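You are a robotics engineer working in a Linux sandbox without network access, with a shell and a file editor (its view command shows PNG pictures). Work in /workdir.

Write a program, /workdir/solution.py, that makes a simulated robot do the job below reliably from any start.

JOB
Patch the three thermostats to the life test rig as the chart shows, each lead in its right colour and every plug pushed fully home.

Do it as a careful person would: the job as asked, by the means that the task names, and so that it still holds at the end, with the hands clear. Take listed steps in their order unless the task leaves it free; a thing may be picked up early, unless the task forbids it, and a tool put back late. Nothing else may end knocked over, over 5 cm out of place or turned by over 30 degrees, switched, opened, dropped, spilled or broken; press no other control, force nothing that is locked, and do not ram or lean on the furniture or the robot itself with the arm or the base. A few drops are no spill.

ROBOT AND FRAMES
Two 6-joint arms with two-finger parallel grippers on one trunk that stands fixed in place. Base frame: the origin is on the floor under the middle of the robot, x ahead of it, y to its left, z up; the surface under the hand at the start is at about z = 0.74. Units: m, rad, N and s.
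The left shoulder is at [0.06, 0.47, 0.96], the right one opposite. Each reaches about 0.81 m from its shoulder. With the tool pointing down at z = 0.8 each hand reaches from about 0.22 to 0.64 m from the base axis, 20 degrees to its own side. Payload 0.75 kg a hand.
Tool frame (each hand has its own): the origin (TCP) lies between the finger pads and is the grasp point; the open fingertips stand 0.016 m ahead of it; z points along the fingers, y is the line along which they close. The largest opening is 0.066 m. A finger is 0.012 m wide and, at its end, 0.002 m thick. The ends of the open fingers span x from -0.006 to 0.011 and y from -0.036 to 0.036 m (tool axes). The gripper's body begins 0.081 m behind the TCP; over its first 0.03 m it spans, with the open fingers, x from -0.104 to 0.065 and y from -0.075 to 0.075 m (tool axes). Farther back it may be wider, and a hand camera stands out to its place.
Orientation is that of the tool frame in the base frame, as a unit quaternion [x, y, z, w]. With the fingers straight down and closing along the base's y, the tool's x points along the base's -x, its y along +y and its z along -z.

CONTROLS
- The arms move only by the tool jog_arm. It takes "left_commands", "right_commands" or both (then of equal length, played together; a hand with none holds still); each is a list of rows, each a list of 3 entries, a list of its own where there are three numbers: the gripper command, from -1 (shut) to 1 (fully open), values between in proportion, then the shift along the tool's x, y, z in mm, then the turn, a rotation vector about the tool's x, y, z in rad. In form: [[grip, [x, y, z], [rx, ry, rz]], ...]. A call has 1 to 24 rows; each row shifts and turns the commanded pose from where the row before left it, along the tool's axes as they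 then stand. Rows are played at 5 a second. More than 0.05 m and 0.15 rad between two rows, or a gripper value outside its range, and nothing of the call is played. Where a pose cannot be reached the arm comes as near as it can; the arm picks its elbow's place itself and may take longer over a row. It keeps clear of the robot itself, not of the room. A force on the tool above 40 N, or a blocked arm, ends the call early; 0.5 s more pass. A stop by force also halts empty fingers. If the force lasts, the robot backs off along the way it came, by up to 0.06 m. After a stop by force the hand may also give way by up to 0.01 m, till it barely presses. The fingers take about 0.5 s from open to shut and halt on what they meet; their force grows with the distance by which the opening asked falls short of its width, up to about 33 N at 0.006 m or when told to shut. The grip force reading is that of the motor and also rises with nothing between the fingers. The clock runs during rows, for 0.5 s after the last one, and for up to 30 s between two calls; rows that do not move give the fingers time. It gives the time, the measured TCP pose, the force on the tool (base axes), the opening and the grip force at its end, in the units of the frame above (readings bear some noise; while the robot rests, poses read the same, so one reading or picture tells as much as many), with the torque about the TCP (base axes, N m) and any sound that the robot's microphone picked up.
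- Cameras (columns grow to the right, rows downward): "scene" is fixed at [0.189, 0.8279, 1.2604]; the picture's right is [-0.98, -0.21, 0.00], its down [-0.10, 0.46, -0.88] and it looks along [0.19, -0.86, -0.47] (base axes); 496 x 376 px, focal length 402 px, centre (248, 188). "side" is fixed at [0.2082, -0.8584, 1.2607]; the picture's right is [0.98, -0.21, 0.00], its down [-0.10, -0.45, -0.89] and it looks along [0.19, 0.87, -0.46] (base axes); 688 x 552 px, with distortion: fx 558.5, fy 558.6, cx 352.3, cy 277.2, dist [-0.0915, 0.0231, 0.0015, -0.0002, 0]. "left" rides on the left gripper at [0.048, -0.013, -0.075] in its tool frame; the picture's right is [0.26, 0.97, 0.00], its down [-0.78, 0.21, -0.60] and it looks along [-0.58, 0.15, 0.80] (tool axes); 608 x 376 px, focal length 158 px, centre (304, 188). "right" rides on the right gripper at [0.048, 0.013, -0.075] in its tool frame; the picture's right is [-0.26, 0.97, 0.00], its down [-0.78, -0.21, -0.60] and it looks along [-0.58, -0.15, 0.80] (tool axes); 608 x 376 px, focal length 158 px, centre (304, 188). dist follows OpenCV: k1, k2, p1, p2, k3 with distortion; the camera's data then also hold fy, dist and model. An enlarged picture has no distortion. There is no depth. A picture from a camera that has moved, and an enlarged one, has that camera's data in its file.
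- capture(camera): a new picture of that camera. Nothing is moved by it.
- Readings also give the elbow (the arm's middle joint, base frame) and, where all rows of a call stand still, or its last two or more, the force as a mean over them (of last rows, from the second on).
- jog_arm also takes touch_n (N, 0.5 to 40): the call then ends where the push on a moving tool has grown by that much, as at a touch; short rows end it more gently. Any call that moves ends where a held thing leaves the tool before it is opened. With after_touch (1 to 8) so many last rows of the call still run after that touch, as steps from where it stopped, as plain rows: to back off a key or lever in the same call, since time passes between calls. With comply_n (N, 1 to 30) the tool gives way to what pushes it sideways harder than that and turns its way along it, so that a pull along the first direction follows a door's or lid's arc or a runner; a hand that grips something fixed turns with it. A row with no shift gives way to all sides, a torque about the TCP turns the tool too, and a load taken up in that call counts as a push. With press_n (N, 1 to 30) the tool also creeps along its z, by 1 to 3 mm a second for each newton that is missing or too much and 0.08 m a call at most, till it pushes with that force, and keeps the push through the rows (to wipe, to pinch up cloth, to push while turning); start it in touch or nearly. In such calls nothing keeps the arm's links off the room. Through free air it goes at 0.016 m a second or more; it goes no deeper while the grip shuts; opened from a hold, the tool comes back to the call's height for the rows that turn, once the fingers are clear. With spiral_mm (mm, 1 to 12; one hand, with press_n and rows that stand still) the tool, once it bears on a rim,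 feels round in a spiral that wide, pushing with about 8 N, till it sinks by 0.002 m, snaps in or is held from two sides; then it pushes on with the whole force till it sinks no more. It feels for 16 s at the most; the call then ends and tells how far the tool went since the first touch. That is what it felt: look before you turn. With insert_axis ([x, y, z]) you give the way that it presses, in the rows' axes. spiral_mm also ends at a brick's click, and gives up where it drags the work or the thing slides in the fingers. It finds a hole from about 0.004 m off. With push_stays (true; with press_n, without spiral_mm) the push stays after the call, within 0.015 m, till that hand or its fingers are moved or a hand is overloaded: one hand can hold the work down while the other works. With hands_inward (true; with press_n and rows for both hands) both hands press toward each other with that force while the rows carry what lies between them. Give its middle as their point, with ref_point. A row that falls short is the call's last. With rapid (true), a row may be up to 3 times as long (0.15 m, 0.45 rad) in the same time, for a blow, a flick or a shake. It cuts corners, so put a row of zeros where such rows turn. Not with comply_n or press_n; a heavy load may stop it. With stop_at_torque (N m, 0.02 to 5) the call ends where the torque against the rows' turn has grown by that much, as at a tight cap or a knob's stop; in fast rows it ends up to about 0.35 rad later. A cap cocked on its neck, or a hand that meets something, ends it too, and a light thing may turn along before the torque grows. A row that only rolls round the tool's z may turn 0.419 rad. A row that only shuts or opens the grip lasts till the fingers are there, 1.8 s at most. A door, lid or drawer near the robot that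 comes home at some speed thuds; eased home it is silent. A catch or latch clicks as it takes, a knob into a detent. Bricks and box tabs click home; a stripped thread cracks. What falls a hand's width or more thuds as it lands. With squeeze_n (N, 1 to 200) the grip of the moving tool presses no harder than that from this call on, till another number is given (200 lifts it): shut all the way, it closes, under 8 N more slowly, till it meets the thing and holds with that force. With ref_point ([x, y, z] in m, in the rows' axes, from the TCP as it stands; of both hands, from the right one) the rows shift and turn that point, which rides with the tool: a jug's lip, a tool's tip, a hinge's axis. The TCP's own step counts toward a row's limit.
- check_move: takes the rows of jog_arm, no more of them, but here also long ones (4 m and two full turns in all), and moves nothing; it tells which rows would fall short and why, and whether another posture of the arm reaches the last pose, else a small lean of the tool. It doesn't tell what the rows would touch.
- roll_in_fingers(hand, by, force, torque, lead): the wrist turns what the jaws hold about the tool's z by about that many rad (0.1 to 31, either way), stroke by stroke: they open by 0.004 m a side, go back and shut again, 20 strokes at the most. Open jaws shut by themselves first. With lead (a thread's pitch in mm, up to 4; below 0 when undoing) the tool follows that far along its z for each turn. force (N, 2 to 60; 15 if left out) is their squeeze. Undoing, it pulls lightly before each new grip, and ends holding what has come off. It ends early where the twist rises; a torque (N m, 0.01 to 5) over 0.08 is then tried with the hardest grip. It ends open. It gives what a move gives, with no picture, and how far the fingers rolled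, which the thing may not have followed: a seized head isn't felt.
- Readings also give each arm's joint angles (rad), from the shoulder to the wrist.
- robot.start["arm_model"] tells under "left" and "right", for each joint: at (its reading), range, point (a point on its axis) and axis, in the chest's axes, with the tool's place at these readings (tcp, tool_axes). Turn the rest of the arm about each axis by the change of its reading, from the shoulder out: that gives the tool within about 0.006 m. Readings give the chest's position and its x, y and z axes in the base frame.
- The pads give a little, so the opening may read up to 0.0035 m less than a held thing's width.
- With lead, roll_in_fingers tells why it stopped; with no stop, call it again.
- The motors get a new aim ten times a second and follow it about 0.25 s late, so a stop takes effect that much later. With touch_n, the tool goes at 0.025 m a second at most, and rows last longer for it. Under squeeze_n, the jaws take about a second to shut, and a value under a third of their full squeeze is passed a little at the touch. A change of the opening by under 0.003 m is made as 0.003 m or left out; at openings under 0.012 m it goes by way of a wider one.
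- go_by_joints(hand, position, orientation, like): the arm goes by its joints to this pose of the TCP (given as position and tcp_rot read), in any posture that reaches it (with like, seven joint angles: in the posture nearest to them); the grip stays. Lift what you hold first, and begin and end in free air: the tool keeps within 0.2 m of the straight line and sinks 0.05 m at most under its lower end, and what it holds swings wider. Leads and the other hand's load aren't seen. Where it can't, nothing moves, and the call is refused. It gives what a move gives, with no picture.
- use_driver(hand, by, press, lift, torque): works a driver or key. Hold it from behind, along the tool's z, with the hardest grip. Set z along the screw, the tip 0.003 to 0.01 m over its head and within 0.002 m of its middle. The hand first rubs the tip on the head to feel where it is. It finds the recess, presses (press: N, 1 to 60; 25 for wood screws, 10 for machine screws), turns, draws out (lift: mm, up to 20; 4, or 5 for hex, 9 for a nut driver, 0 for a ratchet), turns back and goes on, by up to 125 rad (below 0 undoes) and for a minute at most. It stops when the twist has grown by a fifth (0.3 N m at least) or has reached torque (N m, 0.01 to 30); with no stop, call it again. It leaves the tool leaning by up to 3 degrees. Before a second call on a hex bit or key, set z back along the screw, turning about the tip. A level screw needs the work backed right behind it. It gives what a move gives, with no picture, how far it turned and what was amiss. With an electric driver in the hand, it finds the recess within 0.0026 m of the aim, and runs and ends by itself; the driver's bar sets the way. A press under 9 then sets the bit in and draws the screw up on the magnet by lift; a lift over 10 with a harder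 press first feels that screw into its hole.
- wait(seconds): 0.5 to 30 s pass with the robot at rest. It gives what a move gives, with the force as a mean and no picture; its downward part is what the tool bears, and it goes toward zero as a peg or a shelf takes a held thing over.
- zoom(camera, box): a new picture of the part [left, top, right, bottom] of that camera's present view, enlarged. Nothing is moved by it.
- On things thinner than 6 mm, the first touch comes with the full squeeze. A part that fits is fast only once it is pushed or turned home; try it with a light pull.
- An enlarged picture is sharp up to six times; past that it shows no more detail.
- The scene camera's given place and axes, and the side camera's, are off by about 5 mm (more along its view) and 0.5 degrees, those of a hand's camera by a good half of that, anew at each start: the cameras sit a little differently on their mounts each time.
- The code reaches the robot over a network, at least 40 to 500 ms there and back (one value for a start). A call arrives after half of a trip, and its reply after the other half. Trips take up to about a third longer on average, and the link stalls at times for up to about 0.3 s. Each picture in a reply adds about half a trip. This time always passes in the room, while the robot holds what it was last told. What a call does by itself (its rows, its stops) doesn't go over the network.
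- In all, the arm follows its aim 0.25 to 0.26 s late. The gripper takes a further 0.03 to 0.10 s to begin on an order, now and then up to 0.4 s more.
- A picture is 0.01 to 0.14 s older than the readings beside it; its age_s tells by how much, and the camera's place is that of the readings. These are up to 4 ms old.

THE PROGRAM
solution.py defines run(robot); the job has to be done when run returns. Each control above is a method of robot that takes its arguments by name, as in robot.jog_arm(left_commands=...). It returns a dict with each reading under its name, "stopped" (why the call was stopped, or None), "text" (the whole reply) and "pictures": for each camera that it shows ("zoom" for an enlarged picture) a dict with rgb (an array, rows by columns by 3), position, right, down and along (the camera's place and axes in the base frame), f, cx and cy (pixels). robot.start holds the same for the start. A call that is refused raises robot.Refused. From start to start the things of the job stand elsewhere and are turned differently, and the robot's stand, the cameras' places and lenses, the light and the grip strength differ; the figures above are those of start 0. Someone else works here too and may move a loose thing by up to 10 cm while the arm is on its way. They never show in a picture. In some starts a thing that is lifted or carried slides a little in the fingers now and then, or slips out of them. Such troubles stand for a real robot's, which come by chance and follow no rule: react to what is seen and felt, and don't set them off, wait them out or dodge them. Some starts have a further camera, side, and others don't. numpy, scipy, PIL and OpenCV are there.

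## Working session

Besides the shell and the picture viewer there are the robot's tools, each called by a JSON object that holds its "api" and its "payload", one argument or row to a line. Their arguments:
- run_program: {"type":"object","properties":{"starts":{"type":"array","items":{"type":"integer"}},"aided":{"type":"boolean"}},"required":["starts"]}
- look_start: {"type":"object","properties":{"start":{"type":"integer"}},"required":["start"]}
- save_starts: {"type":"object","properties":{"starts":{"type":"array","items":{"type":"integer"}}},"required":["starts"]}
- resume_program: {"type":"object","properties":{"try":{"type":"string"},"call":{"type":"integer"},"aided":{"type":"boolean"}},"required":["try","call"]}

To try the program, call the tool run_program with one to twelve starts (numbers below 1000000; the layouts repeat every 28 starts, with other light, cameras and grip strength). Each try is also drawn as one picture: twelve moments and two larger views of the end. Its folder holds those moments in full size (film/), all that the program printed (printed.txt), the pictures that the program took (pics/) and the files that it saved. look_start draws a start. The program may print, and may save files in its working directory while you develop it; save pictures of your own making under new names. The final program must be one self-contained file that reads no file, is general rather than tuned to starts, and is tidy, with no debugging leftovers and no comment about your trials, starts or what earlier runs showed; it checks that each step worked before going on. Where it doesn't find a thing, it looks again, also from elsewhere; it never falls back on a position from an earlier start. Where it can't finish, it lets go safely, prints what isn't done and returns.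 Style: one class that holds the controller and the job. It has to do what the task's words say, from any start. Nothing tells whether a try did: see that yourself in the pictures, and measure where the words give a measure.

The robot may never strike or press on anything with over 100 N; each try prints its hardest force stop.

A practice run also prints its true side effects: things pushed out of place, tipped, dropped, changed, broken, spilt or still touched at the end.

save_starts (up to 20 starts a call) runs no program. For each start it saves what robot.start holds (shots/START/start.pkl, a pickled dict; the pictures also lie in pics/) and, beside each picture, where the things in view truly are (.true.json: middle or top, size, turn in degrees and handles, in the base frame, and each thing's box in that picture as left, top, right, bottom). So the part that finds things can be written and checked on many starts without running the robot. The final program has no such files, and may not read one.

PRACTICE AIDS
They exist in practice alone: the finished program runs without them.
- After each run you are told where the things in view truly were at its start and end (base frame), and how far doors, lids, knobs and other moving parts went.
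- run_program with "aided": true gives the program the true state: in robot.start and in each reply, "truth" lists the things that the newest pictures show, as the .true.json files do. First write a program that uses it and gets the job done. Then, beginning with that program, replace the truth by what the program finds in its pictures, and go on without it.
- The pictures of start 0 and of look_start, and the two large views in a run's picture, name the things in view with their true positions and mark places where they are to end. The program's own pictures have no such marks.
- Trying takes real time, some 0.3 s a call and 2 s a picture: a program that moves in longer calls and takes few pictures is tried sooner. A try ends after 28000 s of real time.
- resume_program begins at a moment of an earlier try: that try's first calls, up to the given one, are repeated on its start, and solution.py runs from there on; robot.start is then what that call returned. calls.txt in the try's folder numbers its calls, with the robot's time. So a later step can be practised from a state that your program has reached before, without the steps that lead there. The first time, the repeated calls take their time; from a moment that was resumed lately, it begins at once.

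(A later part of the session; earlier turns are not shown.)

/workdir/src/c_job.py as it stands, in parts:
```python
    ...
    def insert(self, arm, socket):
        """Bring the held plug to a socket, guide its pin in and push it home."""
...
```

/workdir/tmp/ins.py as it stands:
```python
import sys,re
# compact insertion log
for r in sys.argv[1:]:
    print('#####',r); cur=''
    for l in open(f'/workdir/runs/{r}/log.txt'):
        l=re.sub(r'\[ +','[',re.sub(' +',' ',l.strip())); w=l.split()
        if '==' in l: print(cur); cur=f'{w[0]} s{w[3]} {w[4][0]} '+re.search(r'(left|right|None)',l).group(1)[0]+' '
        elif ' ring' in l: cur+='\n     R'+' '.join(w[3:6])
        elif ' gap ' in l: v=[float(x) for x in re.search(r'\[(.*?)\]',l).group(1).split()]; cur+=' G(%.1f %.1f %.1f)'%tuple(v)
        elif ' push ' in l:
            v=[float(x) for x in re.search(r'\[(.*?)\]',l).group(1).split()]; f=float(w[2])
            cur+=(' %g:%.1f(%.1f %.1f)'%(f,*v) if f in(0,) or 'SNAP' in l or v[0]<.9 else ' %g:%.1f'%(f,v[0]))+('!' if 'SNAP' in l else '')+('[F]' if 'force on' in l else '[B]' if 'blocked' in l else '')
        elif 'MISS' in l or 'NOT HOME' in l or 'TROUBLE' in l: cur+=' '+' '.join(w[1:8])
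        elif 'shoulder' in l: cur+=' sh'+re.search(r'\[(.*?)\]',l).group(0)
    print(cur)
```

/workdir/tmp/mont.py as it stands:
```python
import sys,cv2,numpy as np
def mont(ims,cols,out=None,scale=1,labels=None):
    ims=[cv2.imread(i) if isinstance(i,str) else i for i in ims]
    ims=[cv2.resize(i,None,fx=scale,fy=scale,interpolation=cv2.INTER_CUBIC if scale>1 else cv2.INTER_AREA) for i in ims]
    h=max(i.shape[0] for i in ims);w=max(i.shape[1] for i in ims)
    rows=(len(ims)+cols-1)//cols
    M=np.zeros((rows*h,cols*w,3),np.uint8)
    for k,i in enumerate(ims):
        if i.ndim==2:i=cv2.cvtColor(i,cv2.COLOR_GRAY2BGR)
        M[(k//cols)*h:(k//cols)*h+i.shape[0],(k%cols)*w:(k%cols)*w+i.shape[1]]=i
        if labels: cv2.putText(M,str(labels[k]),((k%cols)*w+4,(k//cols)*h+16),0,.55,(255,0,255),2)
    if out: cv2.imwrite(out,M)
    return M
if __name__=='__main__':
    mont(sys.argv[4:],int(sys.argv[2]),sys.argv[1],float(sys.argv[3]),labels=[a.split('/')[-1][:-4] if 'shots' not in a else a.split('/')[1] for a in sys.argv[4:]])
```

```bash
cd /workdir && python3 tmp/ins.py 013_start2 | cut -c1-200 | head -50; python3 tmp/ins.py 013_start5 | cut -c1-260 | head -30
```

```text
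##### 013_start2

43 s1 b l 
     R-0.05 -0.20] 0.71 G(-2.7 0.4 0.2) 0:1.4(0.8 -0.1) 3:4.9 3:5.9 7:10.2 7:11.3 11:13.1 11:15.5(1.2 -0.4)! 11:16.3 sh[0.06 1.07 0.19]
79 s4 b l 
105 s4 b l 
     R0.06 -0.11] 0.58 G(-2.8 0.4 -0.2) 0:1.1(-0.3 -0.5) 3:4.4 3:6.2 3:7.8 3:9.3 7:11.1 7:11.6 11:12.7 15:13.6 19:13.8 23:14.4[F] 27:26.7(1.0 4.2)![F] 27:27.4 sh[-4.08 -2.34 5.19]
147 s2 y l 
     R0.06 -0.12] 0.75 G(-4.2 -1.2 0.6) 0:1.0(-0.7 0.7) 3:4.4 3:7.4 3:10.2 3:10.9 7:12.0 11:13.3 15:15.5 15:16.8(1.1 -0.5)! 15:16.9 sh[0.24 0.86 -0.17]
186 s5 y l 
     R0.05 -0.23] 0.57 G(-3.4 0.8 0.3) 0:0.3(-0.8 -0.5) 3:0.3(-1.0 -0.7) MISS
     R0.27 0.05] 0.64 G(-2.8 -0.8 0.9) 0:0.5(-1.4 0.5) 3:0.7(-2.0 0.2) MISS
     R-0.43 -0.06] 0.61 G(-3.0 0.7 1.6) 0:0.2(-0.3 0.8) 3:0.5(-0.6 0.6) MISS
     R0.20 0.14] 0.61 G(-2.6 -0.6 1.5) 0:1.2(-0.2 -0.2) 3:4.3 3:5.4 7:9.8 7:11.0 11:12.1 15:14.8 15:16.6(0.9 -0.6)! 15:16.7 sh[-0.14 0.91 0.78]
249 s3 r l 
     R0.13 -0.49] 0.69 G(-0.9 -0.6 1.0) 0:0.7(-0.4 0.3) 3:0.8(-0.4 0.2) MISS
     R-0.21 0.25] 0.65 G(-2.3 1.9 1.3) 0:0.5(0.1 0.4) 3:3.6 3:4.5 7:9.3 7:10.3 11:11.4 15:15.2(1.4 -0.3)! 15:15.9 sh[-0.27 0.19 3.96]
294 s0 r l 
     R0.04 -0.29] 0.71 G(-1.8 -0.9 0.3) 0:1.1(-1.4 0.3) 3:1.2 6:1.3 9:1.4 12:1.4 MISS
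     R0.05 0.22] 0.68 G(-3.2 -0.6 0.8) 0:1.8(-0.0 0.3) 3:5.2 3:6.4 7:10.6 7:11.5 11:12.4 15:13.1 19:14.4 23:14.5[F] 27:16.8(1.4 -0.3)![F] 27:17.6[F] sh[0.47 1.08 -0.35]
346 s16 b r 
     R0.63 0.18] 0.67 G(-3.6 0.8 0.7) 0:1.6(0.2 0.7) 3:2.3 6:2.5 9:2.4 12:2.5 MISS
     R-0.17 -0.13] 0.62 G(-3.6 0.4 0.1) 0:1.1(-0.0 -0.1) 3:1.9 6:1.9 9:1.9 12:2.0 MISS
     R0.11 0.32] 0.65 G(-3.8 0.2 -0.3) 0:1.0(0.2 -0.2) 3:1.9 6:2.0 9:2.1 12:2.2 MISS
     R-0.11 -0.45] 0.65 G(-3.6 -0.1 0.2) 0:1.9(0.3 0.3) 3:2.1 6:2.2 9:2.2 12:2.3 MISS
     R0.08 0.64] 0.64 G(-4.3 0.5 -1.1) 0:1.4(0.5 -0.1) 3:2.6 6:2.6 9:2.7 12:2.8 MISS
     R-0.17 -0.42] 0.65 G(-3.3 0.4 -0.5) 0:1.6(0.4 -0.3) 3:2.6 6:2.7 9:2.8 12:2.9 MISS TROUBLE the pin does not find the
439 s16 b r 
     R0.76 0.06] 0.65 G(-3.8 0.5 -0.2) 0:1.8(0.5 0.7) 3:2.3 6:2.4 9:2.5 12:2.6 MISS
     R-0.26 0.16] 0.65 G(-3.2 1.2 0.4) 0:1.4(0.6 0.3) 3:2.6 6:2.7 9:2.8 12:2.9 MISS
     R-0.04 -0.07] 0.64 G(-3.3 -0.2 -0.2) 0:1.4(0.6 -0.9) 3:2.6 6:2.7 9:2.8 12:2.8 MISS
     R0.10 -0.02] 0.68 G(-4.2 0.2 -0.2) 0:1.2(0.9 -0.2) 3:1.9 6:2.0 9:2.0 12:2.1 MISS
     R-0.01 0.03] 0.62 G(-4.4 0.0 -0.4) 0:1.1(0.1 -0.1) 3:2.4 6:2.5 9:2.5 12:2.7 MISS
     R0.05 0.14] 0.62 G(-3.5 -0.3 -0.2) 0:1.6(-0.4 -0.4) 3:2.5 6:2.5 9:2.6 12:2.7 MISS TROUBLE the pin does not find the
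532 s16 b r 
     R0.76 0.22] 0.64 G(-4.1 0.9 -0.8) 0:0.9(1.2 -0.8) 3:1.0 6:1.1 9:1.1 12:1.2 MISS
     R-0.04 0.21] 0.64 G(-4.0 0.2 -0.4) 0:1.2(0.1 -1.0) 3:1.4 6:1.5 9:1.6 12:1.6 MISS
     R0.09 -0.42] 0.65 G(-3.9 0.5 0.3) 0:1.1(0.2 0.6) 3:1.4 6:1.5 9:1.6 12:1.7 MISS
     R-0.13 0.03] 0.68 G(-3.8 -0.1 0.5) 0:1.2(0.0 -1.0) 3:1.4 6:1.4 9:1.5 12:1.5 MISS
     R0.06 0.23] 0.65 G(-3.4 -0.2 -0.0) 0:1.4(-0.0 -0.3) 3:5.4 3:8.0 3:10.3 3:11.3 7:11.4 11:12.6 15:13.1 19:13.2[F] 23:15.9[F] 23:17.7(-1.1 -0.9)![F] 23:17.8[F] sh[0.68 -1.74 -1.95]
616 s12 b r 
     R0.38 -0.01] 0.61 G(-2.6 0.2 0.0) 0:2.0(0.5 -0.0) 3:2.1 6:2.2 9:2.2 12:2.2 MISS
     R-0.00 0.04] 0.62 G(-3.3 -0.5 -0.1) 0:2.1(0.1 0.7) 3:2.2 6:2.3 9:2.3 12:2.3 MISS
     R-0.07 0.31] 0.65 G(-3.4 -0.4 -0.4) 0:0.6(0.1 0.2) 3:2.4 3:2.5 6:2.6 9:2.6 12:2.6 MISS
     R-0.12 -0.37] 0.60 G(-3.0 -0.6 -0.2) 0:1.8(0.1 0.9) 3:2.0 6:1.9 9:1.9 12:2.0 MISS
     R0.10 0.23] 0.64 G(-3.9 -0.6 0.4) 0:1.4(0.3 0.3) 3:2.5 6:2.6 9:2.6 12:2.7 MISS
     R0.17 -0.04] 0.65 G(-4.0 -1.1 0.0) 0:1.9(0.3 -0.4) 3:1.9 6:2.0 9:2.0 12:2.1 MISS TROUBLE the pin does not find the
707 s12 b r 
     R0.33 0.08] 0.62 G(-3.1 -1.4 -1.0) 0:1.5(-0.8 0.0) 3:2.6 6:2.7 9:2.7 12:2.7 MISS
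     R-0.06 -0.09] 0.62 G(-3.5 -0.6 0.4) 0:1.9(0.4 0.2) 3:2.9 6:3.1 9:3.1 12:2.8 MISS
##### 013_start5

43 s1 b l 
     R0.28 -0.10] 0.79 G(-5.4 -1.6 1.1) 0:-0.7(-1.7 0.5) 3:1.2 3:1.2 6:1.3 9:1.4 12:1.5 MISS
     R0.17 -0.04] 0.71 G(-2.5 0.3 0.1) 0:1.4(-1.2 0.8) 3:3.6 3:4.9 7:7.6 7:10.6 7:11.4 11:12.4 15:12.9 19:12.8[F] 23:13.4 27:14.2[F] 31:17.9[F] 31:18.3[F] NOT HOME sh[-3.20 0.28 -0.02]
96 s4 b l 
     R-0.05 -0.26] 0.71 G(-2.4 -0.2 -0.1) 0:2.5(0.5 -0.3) 3:8.0 3:10.9 3:11.8 7:13.4 7:14.2 11:17.0(0.5 -1.3)! 11:17.2 sh[-0.17 0.02 4.15]
132 s2 y l 
     R0.10 -0.12] 0.79 G(-3.3 -1.3 1.5) 0:0.9(-2.0 0.4) 3:1.1 6:1.1 9:1.2 12:1.2 MISS
     R0.19 0.17] 0.78 G(-3.9 -0.4 0.5) 0:0.9(-0.2 0.2) 3:2.1 6:5.3 6:7.0 6:9.7 6:10.9 10:11.9 14:13.2 18:13.9 22:16.7(0.3 -0.4)![F] 22:17.2 sh[0.11 0.68 0.06]
182 s5 y l 
     R0.16 0.19] 0.64 G(-4.3 0.7 -0.8) 0:1.7(0.2 -0.5) 3:4.8 3:6.3 3:8.4 3:10.3 3:10.8 7:11.6 11:12.6 15:14.1[F] 19:17.1(0.3 -1.2)! 19:17.1 sh[0.04 0.30 3.59]
221 s3 r l 
     R0.19 0.05] 0.62 G(-3.2 2.1 -0.4) 0:1.6(0.1 -0.3) 3:4.6 3:5.0 7:9.0 7:10.6 7:11.1 11:14.6(0.1 -0.5)! 11:15.9 sh[-1.27 -0.19 4.90]
258 s0 r l 
     R0.11 0.07] 0.85 G(-3.8 0.0 -0.3) 0:1.3(0.3 1.2) 3:3.9 3:5.7 3:6.4 7:8.4 7:10.8 7:11.2 11:12.0 15:12.5 19:13.3[F] 23:13.6 27:15.8 27:16.3[F] 31:16.9[F] NOT HOME sh[-2.87 0.43 -0.01]
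302 s17 y r 
328 s17 y r 
     R0.53 0.11] 0.64 G(-3.3 1.3 1.1) 0:1.2(0.7 0.6) 3:4.8 3:7.1 3:9.8 3:10.9 7:11.8 11:12.8 15:13.9 19:16.8(-0.6 -0.5)![F] 19:16.9 sh[-0.28 -0.14 4.68]
366 s14 y r 
     R0.15 -0.04] 0.62 G(-2.1 -1.8 -0.2) 0:1.7(-0.6 -0.3) 3:5.1 3:8.2 3:10.0 3:10.2 7:11.1 11:12.2 15:15.5(-0.8 0.4)! 15:16.7 sh[0.11 -0.16 0.16]
404 s16 b r 
     R0.14 0.02] 0.74 G(-3.1 0.5 0.2) 0:1.8(0.5 -0.2) 3:5.3 3:7.8 3:10.6 3:11.5 7:13.2 7:13.4 11:13.6 15:13.8 19:15.3 19:15.6 23:17.2(-1.0 -0.5)![F] 23:17.8 sh[0.48 -0.16 4.18]
445 s12 b r 
     R0.22 -0.05] 0.65 G(-1.6 0.2 -1.8) 0:1.4(-0.2 -0.0) 3:5.8 3:8.0 3:10.6 3:11.0 7:12.8 7:13.0 11:13.0 15:13.1 19:13.2 23:13.4 27:14.3[F] 31:20.7(-0.7 0.7)![F] 31:20.9[F] sh[0.44 -0.93 -0.02]
488 s13 r r  TROUBLE another cable lies on the plug
511 s13 r r  TROUBLE stopped in row 9 (right hand):
538 s13 r r 
     R0.29 0.08] 0.61 G(-2.7 -0.5 -1.3) 0:1.1(0.5 -0.5) 3:1.3 6:8.3 6:11.7 6:14.4 6:16.5(-0.5 -0.2)! 6:16.5 sh[-0.37 -0.30 0.09]
575 s15 r r 
```

```bash
cd /workdir && R=runs/013_start2; awk '$1>=346 && $1<=616' $R/log.txt | grep -e held -e ring | cut -c1-90 | paste - - | head -24; ls $R | grep held | sed -n '22,34p' | tr '\n' ' '; awk '$1>=318 && $1<=332' runs/013_start0/log.txt | cut -c1-130;  awk '$1>=398 && $1<=412' runs/013_start0/log.txt | cut -c1-130
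```

```text
358 held [-18.16  -1.69  17.79] [-3.29 -0.75 -2.87] 0.53	363 held [-19.34  -1.80  18.88] [-3.53 -2.73 -2.54] 0.57
363 ring [-0.00  0.63  0.18] 0.67 blue	374 held [-18.89  -1.79  18.48] [-3.64 -2.15 -2.84] 0.58
374 ring [ 0.00 -0.17 -0.13] 0.62 blue	385 held [-18.95  -1.76  18.41] [-3.68 -2.54 -2.66] 0.55
385 ring [-0.00  0.11  0.32] 0.65 blue	396 held [-19.12  -1.79  18.51] [-3.53 -2.96 -2.63] 0.56
396 ring [ 0.00 -0.11 -0.45] 0.65 blue	407 held [-19.36  -1.83  18.79] [-3.33 -3.30 -2.66] 0.57
407 ring [-0.00  0.08  0.64] 0.64 blue	418 held [-19.60  -1.87  18.96] [-3.24 -3.87 -2.56] 0.57
418 ring [ 0.00 -0.17 -0.42] 0.65 blue	451 held [-16.99  -1.64  18.21] [-3.40 -2.38 -2.39] 0.50
456 held [-17.40  -1.69  18.58] [-3.35 -3.22 -2.18] 0.56	456 ring [-0.00  0.76  0.06] 0.65 blue
467 held [-17.52  -1.73  18.74] [-2.95 -3.33 -2.26] 0.59	467 ring [ 0.00 -0.26  0.16] 0.65 blue
478 held [-17.40  -1.72  18.58] [-2.98 -3.27 -2.34] 0.60	478 ring [ 0.00 -0.04 -0.07] 0.64 blue
489 held [-17.01  -1.65  18.04] [-3.39 -3.03 -2.35] 0.56	489 ring [-0.00  0.10 -0.02] 0.68 blue
500 held [-17.21  -1.68  18.30] [-3.40 -3.30 -2.35] 0.57	500 ring [ 0.00 -0.01  0.03] 0.62 blue
511 held [-17.33  -1.70  18.41] [-3.29 -3.67 -2.30] 0.58	511 ring [-0.00  0.05  0.14] 0.62 blue
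544 held [-18.66  -1.41  14.45] [-3.93  0.44 -2.80] 0.56	549 held [-19.42  -1.48  15.19] [-4.31 -1.01 -2.47] 0.62
549 ring [-0.00  0.76  0.22] 0.64 blue	560 held [-19.66  -1.51  15.42] [-4.24 -1.47 -2.46] 0.61
560 ring [ 0.00 -0.04  0.21] 0.64 blue	571 held [-19.58  -1.48  15.11] [-4.62 -1.76 -2.50] 0.64
571 ring [-0.00  0.09 -0.42] 0.65 blue	582 held [-19.63  -1.48  15.13] [-4.54 -1.99 -2.48] 0.61
582 ring [ 0.00 -0.13  0.03] 0.68 blue	593 held [-19.65  -1.48  15.13] [-4.75 -2.16 -2.52] 0.60
593 ring [-0.00  0.06  0.23] 0.65 blue	608 held [-18.23  -1.56  15.81] [-4.17  0.47 -2.99] 0.59
d118_held.jpg d1196_held.jpg d1208_held.jpg d1219_held.jpg d1231_held.jpg d123_held.jpg d1242_held.jpg d1276_held.jpg d1276_held.pkl d1281_held.jpg d1293_held.jpg d1304_held.jpg d1315_held.jpg 318   push 0 [ 1.95  0.32 -0.75] [-9.30 -2.90  2.00] [0.05, -0.13, -0.08] [0.21 0.17 0.07]  
319   push 3.0 [5.15 0.01 0.03] [-9.70 -2.00  2.20] [-0.08, 0.23, 0.05] [-0.03  0.05  0.16]  
320   push 3.0 [ 6.51  0.17 -0.16] [-16.80  -4.70   3.40] [0.05, -0.17, 0.08] [-0.15  0.16  0.14]  
321   push 7.0 [10.33 -0.19 -0.33] [-18.70  -3.40   0.90] [-0.01, 0.09, -0.07] [ 0.00  0.16 -0.18]  
322   push 7.0 [11.57  0.06 -0.50] [-24.50  -5.40   3.80] [0.08, -0.37, -0.04] [-0.12  0.38 -0.20]  
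323   push 11.0 [11.63  0.40 -0.77] [-29.20  -6.20   3.10] [0.07, -0.37, -0.08] [-0.14  0.60 -0.09]  
324   push 15.0 [11.74  0.58 -0.86] [-34.40  -6.20   2.60] [0.12, -0.13, 0.01] [-0.05  0.60  0.04]  
325   push 19.0 [12.06  0.60 -1.21] [-37.00  -4.50   2.70] [-0.15, 0.16, -0.02] [ 0.32  0.71 -0.27]  
326   push 23.0 [11.64 -0.34 -0.93] [-1.30 -0.60  2.90] [0.03, -0.11, 0.03] [ 0.10  0.71 -0.29]  stopped in row 2 (right hand): th
327   push 27.0 [12.29 -0.31 -0.92] [-0.10 -1.30  3.10] [0.02, -0.12, 0.03] [ 0.32  0.60 -0.27]  stopped in row 3 (right hand): th
328   push 31.0 [12.80 -0.31 -0.84] [-0.70 -0.20  3.70] [0.07, -0.16, 0.02] [ 0.21  0.49 -0.28]  stopped in row 3 (right hand): th
329 NOT HOME
330 held [-16.46   0.16  18.29] [-1.61 -2.62 -0.13] 0.71
330   shoulder [-3.82 -0.30 -0.32] [-2.1, -0.7, 1.8]
398   push 0 [1.33 0.74 0.28] [-8.30 -1.60  0.80] [0.08, -0.11, -0.07] [-0.19 -0.08  0.03]  
399   push 3.0 [ 4.25 -0.53 -0.07] [-12.30  -2.20   0.50] [0.16, -0.06, -0.15] [ 0.06  0.03 -0.29]  
400   push 3.0 [ 5.48 -0.53 -0.07] [-14.20  -3.00   2.80] [0.11, -0.11, -0.1] [-0.18  0.26 -0.20]  
401   push 7.0 [ 8.42 -0.27 -0.25] [-14.20  -1.70   0.00] [-0.17, 0.44, -0.1] [ 0.07  0.15 -0.40]  
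402   push 7.0 [10.64 -0.37 -0.21] [-19.40  -3.10   1.00] [0.1, -0.05, -0.09] [ 0.13  0.12 -0.17]  
403   push 7.0 [10.87 -0.35 -0.31] [-21.40  -3.60   1.60] [0.04, -0.12, -0.07] [-0.11  0.36 -0.08]  
404   push 11.0 [11.83  0.03 -0.70] [-28.10  -5.00   1.10] [0.1, -0.07, -0.01] [-0.22  0.48 -0.09]  
405   push 15.0 [12.24  0.28 -0.85] [-34.00  -5.30   0.40] [0.07, -0.31, 0.03] [ 0.11  0.59 -0.17]  
406   push 19.0 [11.93 -0.45 -0.66] [0.00 0.20 3.40] [0.04, -0.19, 0.03] [-0.00  0.58 -0.19]  stopped in row 2 (right hand): the f
407   push 23.0 [12.77 -0.67 -0.93] [ 1.10 -0.20  3.30] [-0.02, -0.05, 0.03] [ 0.35  0.58 -0.38]  stopped in row 3 (right hand): t
408   push 27.0 [13.51 -0.66 -0.29] [ 0.80 -0.40  2.20] [-0.05, -0.04, -0.06] [ 0.15  0.25 -0.40]  stopped in row 3 (right hand): 
409   push 31.0 [14.34 -0.42 -0.46] [-0.60 -1.10  1.80] [-0.05, -0.06, 0.04] [ 0.33  0.24 -0.15]  stopped in row 3 (right hand): t
410 NOT HOME
411 held [-15.31   0.12  19.11] [-1.32 -1.57 -0.35] 0.57
411   shoulder [-3.34 -0.57  0.07] [-0.4, -1.1, 0.9]
```

```bash
cd /workdir && R=runs/013_start2; F=$(ls $R/d*_held.jpg | awk -F/d '{n=$2+0; if((n>=360&&n<=390)||(n>=590&&n<=610)||(n>=200&&n<=212)) print}' | head -9); python3 tmp/mont.py tmp/m.png 3 0.85 $F
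```

```text
(no output)
```

View /workdir/tmp/m.png

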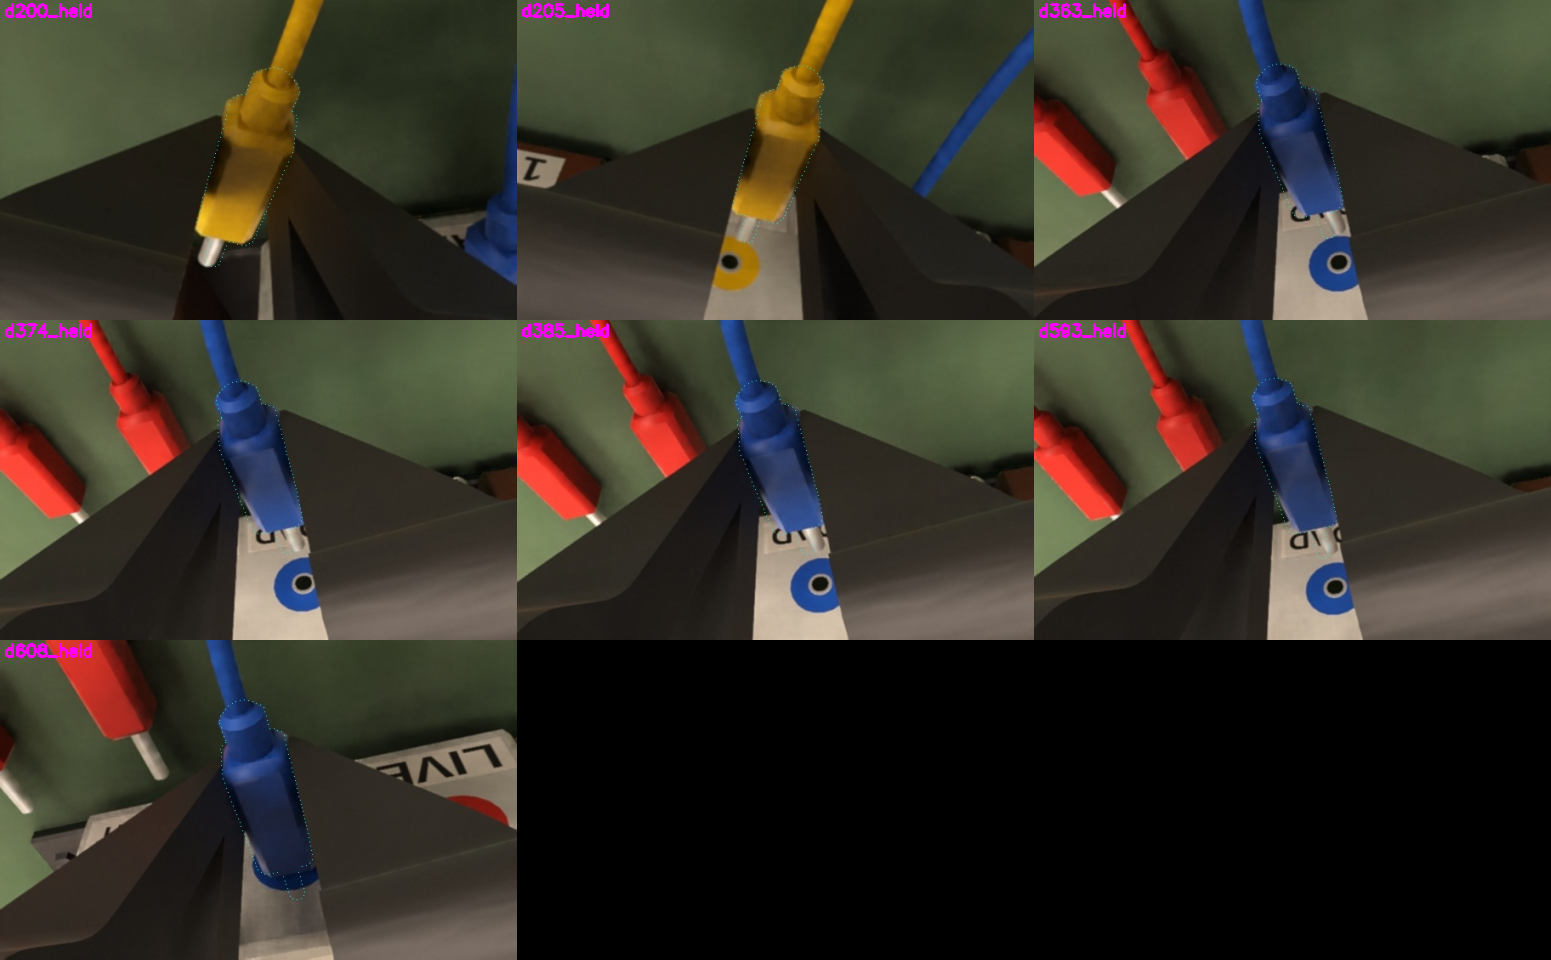

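```bash
cd /workdir && ls runs/013_start2/pics | sed -n '100,106p'; cat $(ls runs/013_start2/pics/*.json | sed -n 60p) | head -c 600; echo; python3 - <<'E'
import cv2,numpy as np,sys
sys.path.insert(0,'tmp')
from mont import mont
ims=[]
for f,(x,y) in (('013_start2/d363_held',(310,180)),('013_start2/d205_held',(300,190)),('013_start2/d358_held',(310,190))):
    im=cv2.imread(f'runs/{f}.jpg')[y-130:y+170,x-100:x+100]
    ims.append((255*(im/255.)**.6).astype(np.uint8))
mont(ims,3,'tmp/m.png',2.6)
E
```

```text
1093_zoom.png
1105_zoom.json
1105_zoom.png
110_zoom.json
110_zoom.png
1116_zoom.json
1116_zoom.png
{"position": [0.3986, -0.1946, 0.855], "right": [0.2333, 0.9719, 0.0312], "down": [0.6485, -0.1794, 0.7397], "along": [0.7246, -0.1524, -0.6722], "f": 561.3, "cx": 327.1, "cy": 219.9, "age_s": 0.019}
```

View /workdir/tmp/m.png

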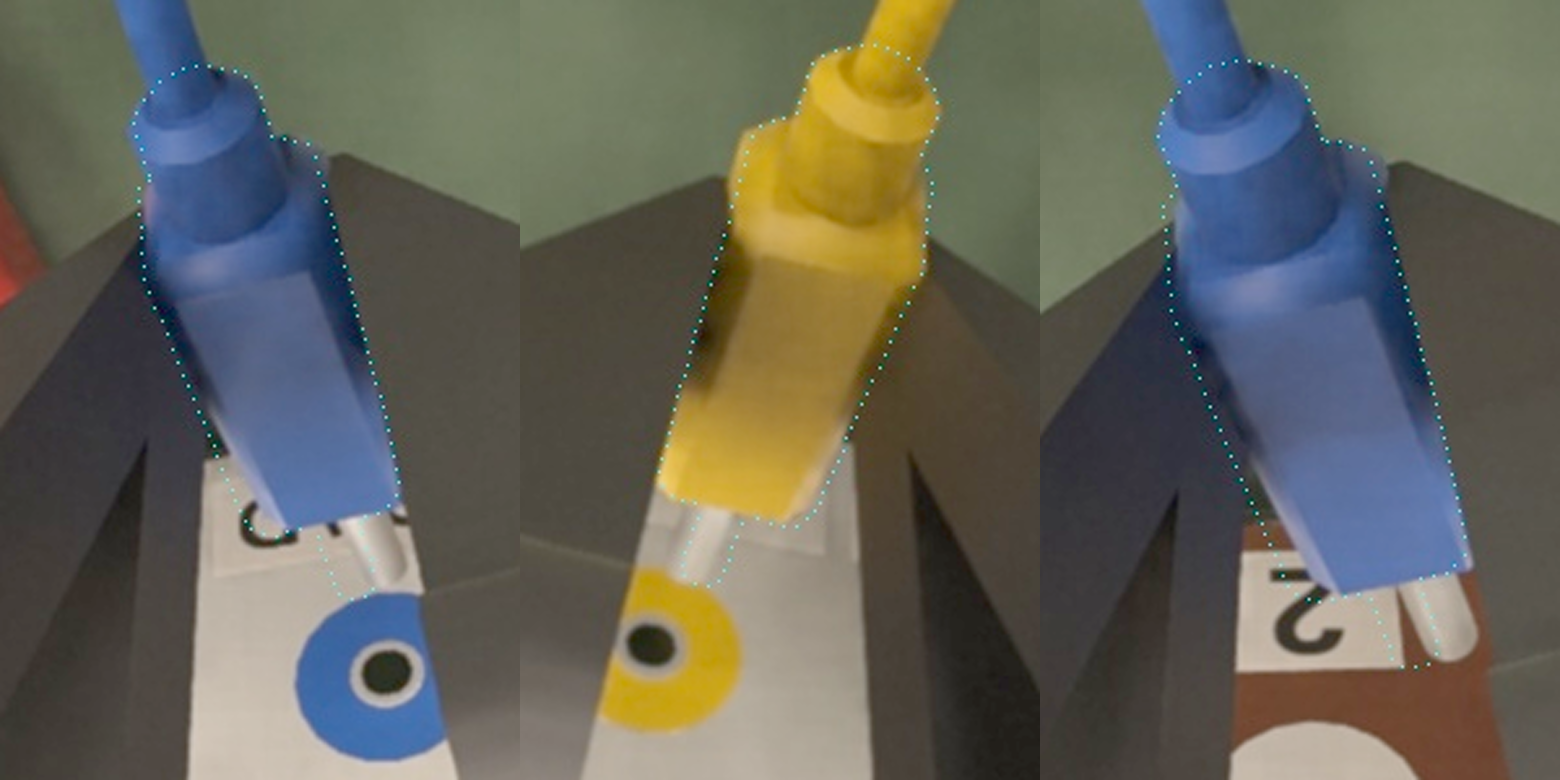

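```bash
cd /workdir; wc -l src/*; cat src/a_head.py
```

```text
  164 src/a2_table.py
  258 src/a_head.py
  309 src/b_core.py
  396 src/c_job.py
   35 src/dev.py
   17 src/x1.py
   14 src/x2.py
   71 src/x3.py
   74 src/x4.py
   24 src/x5.py
   42 src/z_dev.py
 1404 total
"""Patch three thermostats to the life test rig, using the hand cameras."""
from types import SimpleNamespace as Record

import cv2
import numpy as np
from scipy.optimize import least_squares
from scipy.spatial.transform import Rotation

HANDS = ("left", "right")
SIDE = {"left": 1, "right": -1}
COLOURS = ("red", "blue", "yellow")
EX, EY, EZ = np.eye(3)

# The rig: along its front, each station has tabs 1, 2, 3, then LIVE, LOAD, COUNT.
SOCKET_NAMES = ("tab 1", "tab 2", "tab 3", "LIVE", "LOAD", "COUNT")
RING_KINDS = ("white",) * 3 + COLOURS
SOCKET_OFFSETS = np.array([0.25 * station + step - 0.344 for station in range(3)
                           for step in (0, 0.036, 0.072, 0.116, 0.152, 0.188)])
SOCKET_HEIGHT = 0.036
# The patch chart: for each station, the rig terminals of tabs 1, 2 and 3. A lead has its terminal's colour.
CHART = (("LIVE", "LOAD", "COUNT"), ("LIVE", "COUNT", "LOAD"), ("LOAD", "LIVE", "COUNT"))
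RING_RADIUS = 0.009
BENCH_Z = 0.74

# A plug's frame has its origin where the pin leaves the body, and x along the pin.
PIN_LENGTH = 0.016
BODY_LENGTH = 0.030
PLUG_REAR = 0.038
HALF_WIDTH = 0.006
CABLE_LENGTH = 0.30
UNPAIRED_COST = 10.0
LYING_Z = BENCH_Z + HALF_WIDTH
SURE_SCORE = 0.72

JOINTS = [0, 1, 3, 4, 5, 6]
FULL_OPENING = 0.066
FINGER_END = 0.016
# Seen from the hand camera, the fingers begin this far forward of the tool's axis.
FINGER_SLOPE = 0.40


def rot(vector):
    """Rotation matrices of one or many rotation vectors."""
    return Rotation.from_rotvec(vector).as_matrix()


def rotvec(matrix):
    return Rotation.from_matrix(matrix).as_rotvec()


def norm(vector):
    return np.linalg.norm(vector, axis=-1)


def tool_axes(yaw=0.0, pitch=0.0, roll=0.0):
    """Tool axes with the fingers down, pitched forward, rolled and turned (degrees)."""
    yaw, pitch, roll = np.radians([yaw, pitch, roll])
    return rot(yaw * EZ) @ rot(roll * EX) @ rot(-pitch * EY) @ np.diag([-1.0, 1.0, -1.0])


def heading(plug):
    """The direction of a plug's pin on the bench (degrees)."""
    return np.degrees(np.arctan2(plug.axes[1, 0], plug.axes[0, 0]))


def project(view, points):
    local = (np.asarray(points) - view.origin) @ view.axes
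    return local[..., :2] / np.maximum(local[..., 2:], 1e-3) * view.f + view.centre


def sight_lines(view, pixels):
    """Directions of pixels in the camera's own axes."""
    flat = (np.asarray(pixels, float) - view.centre) / view.f
    return np.concatenate([flat, np.ones(flat.shape[:-1] + (1,))], -1)


def on_plane(view, pixels, point, normal):
    rays = sight_lines(view, pixels) @ view.axes.T
    return view.origin + rays * ((point - view.origin) @ normal / (rays @ normal))[..., None]


def sample(image, pixels):
    """Image values at an array of pixel positions; zero outside the image."""
    grid = pixels.reshape(-1, pixels.shape[-2], 2).astype(np.float32)
    values = cv2.remap(image, grid[..., 0], grid[..., 1], cv2.INTER_LINEAR)
    return values.reshape(pixels.shape[:-1] + image.shape[2:])


def in_picture(view, pixels, margin=1.0):
    rows, columns = view.image.shape[:2]
    return ((pixels >= margin) & (pixels <= [columns - 1 - margin, rows - 1 - margin])).all(-1)


def tint(rgb, colour):
    """How purely pixels show a lead colour, whatever their brightness: 0 to 1."""
    r, g, b = rgb[..., 0], rgb[..., 1], rgb[..., 2]
    if colour == "red":
        other = np.maximum(g, b)
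        value = (r - other) / (r + other + 12) / 0.6
    elif colour == "blue":
        value = (b - r) / (b + r + 12) / 0.6
    else:
        value = np.minimum((g - b) / (g + b + 12) / 0.7, (r - 0.6 * g) / (r + g + 12) / 0.18)
    return np.clip(value, 0, 1)


def other_tint(rgb, colour):
    """How purely pixels show any lead colour but this one."""
    return np.max([tint(rgb, other) for other in COLOURS if other != colour], 0)


def plug_parts():
    """Corner points of a plug's three convex parts: body, boot and pin."""
    def octagon(x, half):
        return [(x, a * p, b * q) for a in (1, -1) for b in (1, -1)
                for p, q in ((half, half - 1.5), (half - 1.5, half))]

    def circle(x, radius):
        return [(x, radius * np.cos(t), radius * np.sin(t)) for t in np.arange(24) * np.pi / 12]

    body = octagon(0, 4.3) + octagon(-1.7, 6) + octagon(-28.3, 6) + octagon(-30, 4.3)
    boot = circle(-30, 4) + circle(-36.5, 4) + circle(-38, 2.5)
    pin = circle(0, 1.8) + circle(14.9, 1.8) + circle(15.5, 1.2)
    return [np.array(part) / 1000 for part in (body, boot, pin)]


PLUG_PARTS = plug_parts()


def plug_outline(view, origin, axes, spacing=3.0):
    """Points on a plug's silhouette (plug frame), their picture normals, and which are pin."""
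    pixels = [project(view, part @ axes.T + origin).astype(np.float32) for part in PLUG_PARTS]
    hulls = [cv2.convexHull(part, returnPoints=False)[:, 0] for part in pixels]
    points, normals, is_pin = [], [], []
    for k, (part, flat, hull) in enumerate(zip(PLUG_PARTS, pixels, hulls)):
        ahead = np.roll(hull, -1)
        sides = flat[ahead] - flat[hull]
        ends = np.r_[0, np.cumsum(norm(sides))]
        for along in np.arange(spacing / 2, min(ends[-1], 2000), spacing):
            side = np.searchsorted(ends, along) - 1
            length = ends[side + 1] - ends[side]
            t = (along - ends[side]) / length
            pixel = flat[hull[side]] + t * sides[side]
            normal = sides[side, ::-1] * [1, -1] / length
            normal *= np.sign((pixel - flat.mean(0)) @ normal)
            outside = tuple(map(float, pixel + normal))
            if all(cv2.pointPolygonTest(pixels[o][hulls[o]], outside, True) < -1
                   for o in range(3) if o != k):
                points.append(part[hull[side]] * (1 - t) + part[ahead[side]] * t)
                normals.append(normal)
                is_pin.append(k == 2)
    return np.array(points), np.array(normals), np.array(is_pin, bool)


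def plug_edges(view, pixels, normals, is_pin, colour, reach):
    """Distance along each normal to the plug's edge, where one was found, and where another lead hides it."""
    steps = np.arange(-reach - 3, reach + 3.01, 0.5)
    lines = pixels[:, None] + normals[:, None] * steps[None, :, None]
    rgb = sample(view.image, lines)
    coloured = tint(rgb, colour)
    steel = np.minimum(rgb[..., 0], 1.2 * rgb[..., 2]) * (1 - coloured)
    steel /= max(np.percentile(steel[is_pin], 85) if is_pin.any() else 0, 20)
    inside = np.where(is_pin[:, None], steel, coloured)
    drop = inside[:, :-8] - inside[:, 8:]
    contrast = norm(np.sqrt(rgb[:, 2:-6] + 4) - np.sqrt(rgb[:, 6:-2] + 4))
    steps = steps[4:-4]
    best = (drop * contrast * np.exp(-0.5 * (steps / reach) ** 2)).argmax(1)
    near = np.abs(np.arange(len(steps)) - best[:, None]) <= 3
    weight = norm(rgb[:, 3:-5] - rgb[:, 5:-3]) ** 2 * near + 1e-9
    hidden = other_tint(rgb[np.arange(len(best)), best + 8], colour) > 0.55
    found = (in_picture(view, lines).all(1) & (drop[np.arange(len(best)), best] > 0.25)
             & (best > 0) & (best < len(steps) - 1) & ~hidden)
    return weight @ steps / weight.sum(1), found, hidden


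def fit_plug(view, origin, axes, colour, spread, reaches=(8, 5, 3, 3)):
    """Fit a plug's pose to its outline. spread: prior shift and turn along the plug's axes."""
    def pose(x):
        return origin + axes @ x[:3], axes @ rot(x[3:])

    def misses(x):
        at, turned = pose(x)
        return ((project(view, points @ turned.T + at) - edges) * normals).sum(1)

    x, prior = np.zeros(6), np.asarray(spread, float) ** -2
    for reach in reaches:
        at, turned = pose(x)
        points, normals, is_pin = plug_outline(view, at, turned)
        if len(points) < 15:
            return None
        pixels = project(view, points @ turned.T + at)
        shift, found, hidden = plug_edges(view, pixels, normals, is_pin, colour, reach)
        edges = pixels + normals * shift[:, None]
        if found.sum() < 12:
            return None
        for _ in range(3):
            miss = misses(x)
            slope = np.array([misses(x + step) - miss for step in np.eye(6) * 1e-5]).T / 1e-5
            weight = found * np.where(is_pin, 0.4, 1) / (1 + (4 * miss / reach) ** 2) * (3 / reach) ** 2
            x -= np.linalg.solve(slope.T @ (slope * weight[:, None]) + np.diag(prior),
                                 slope.T @ (weight * miss) + prior * x)
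    close = found & (np.abs(misses(x)) < 1.3)
    at, turned = pose(x)
    return Record(colour=colour, origin=at, axes=turned,
                  share=close[~is_pin].sum() / max((~is_pin).sum() - 0.6 * hidden[~is_pin].sum(), 1))


def fit_ring(view, centre, axes, slack=1.0):
    """Fit the rim of a socket's ring near centre, in the plane of axes' y and z."""
    angles = np.arange(72) * np.pi / 36
    cos, sin = np.cos(angles), np.sin(angles)
    spokes = cos[:, None] * axes[:, 1] + sin[:, None] * axes[:, 2]
    basis = np.c_[np.ones(72), cos, sin, np.cos(2 * angles), np.sin(2 * angles)]
    prior = np.array([0.002 * slack, 0.01, 0.01, 0.0005 * slack, 0.0005 * slack]) ** -2.0
    radii = np.arange(0.0045, 0.0135, 0.0001)
    for tolerance in (0.0008, 0.0004, 0.0002):
        lines = project(view, centre + spokes[:, None] * radii[None, :, None])
        rgb = sample(view.image, lines)
        inner = rgb[:, 3:15].mean(1)
        paint = np.median(inner[norm(inner) >= np.percentile(norm(inner), 55)], 0)
        step = norm(rgb[:, 6:] - rgb[:, :-6])
        likeness = norm(np.sqrt(rgb + 4) - np.sqrt(paint + 4))
        score = step * (np.roll(likeness, 5, 1)[:, :-6] < 2.5) * (likeness[:, 6:] > likeness[:, :-6])
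        score[:, :8] = 0
        best = score.argmax(1)
        weight = step ** 2 * (np.abs(np.arange(step.shape[1]) - best[:, None]) <= 6) + 1e-9
        rim = weight @ radii[3:-3] / weight.sum(1) - RING_RADIUS
        found = (score.max(1) > 12) & in_picture(view, lines[np.arange(72), best + 6])
        if found.sum() < 14:
            return None
        x = np.zeros(5)
        for scale in (0.002, 0.001, tolerance, tolerance, tolerance):
            weight = found / (1 + ((rim - basis @ x) / scale) ** 2) ** 2 / 0.0003 ** 2
            x = np.linalg.solve(basis.T @ (basis * weight[:, None]) + np.diag(prior), basis.T @ (weight * rim))
        centre = centre + axes[:, 1:] @ x[1:3]
    close = found & (np.abs(rim - basis @ x) < 0.0003)
    purity = {colour: tint(paint, colour) for colour in COLOURS}
    kind = max(purity, key=purity.get)
    if purity[kind] < 0.55:
        kind = "white" if paint.min() > 0.45 * paint.max() else None
    return Record(centre=centre, radius=RING_RADIUS + x[0], kind=kind, share=close.mean(),
                  lopsided=norm(basis[close, 1:3].mean(0)) if close.any() else 1.0)


def find_rings(view, point, axes):
    """All whole socket rings that a view shows near the rig's front plane."""
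    cell = 0.0007
    across = np.arange(-0.32, 0.32, cell) + (view.origin - point) @ axes[:, 1]
    up = np.arange(-0.08, 0.06, cell)
    grid = point + across[None, :, None] * axes[:, 1] + up[:, None, None] * axes[:, 2]
    bright = np.log(sample(view.image, project(view, grid)).max(2) + 12)
    circle = np.zeros((17, 17), np.uint8)
    cv2.circle(circle, (8, 8), 8, 1)
    score = cv2.erode(bright, circle) - cv2.blur(bright, (3, 3))
    peaks = np.argwhere((score > 0.35) & (score == cv2.dilate(score, np.ones((15, 15)))))
    rings = [fit_ring(view, grid[row, column], axes) for row, column in peaks[:60]]
    return [ring for ring in rings
            if ring and ring.kind and ring.share > 0.7 and abs(ring.radius / RING_RADIUS - 1) < 0.3]
```

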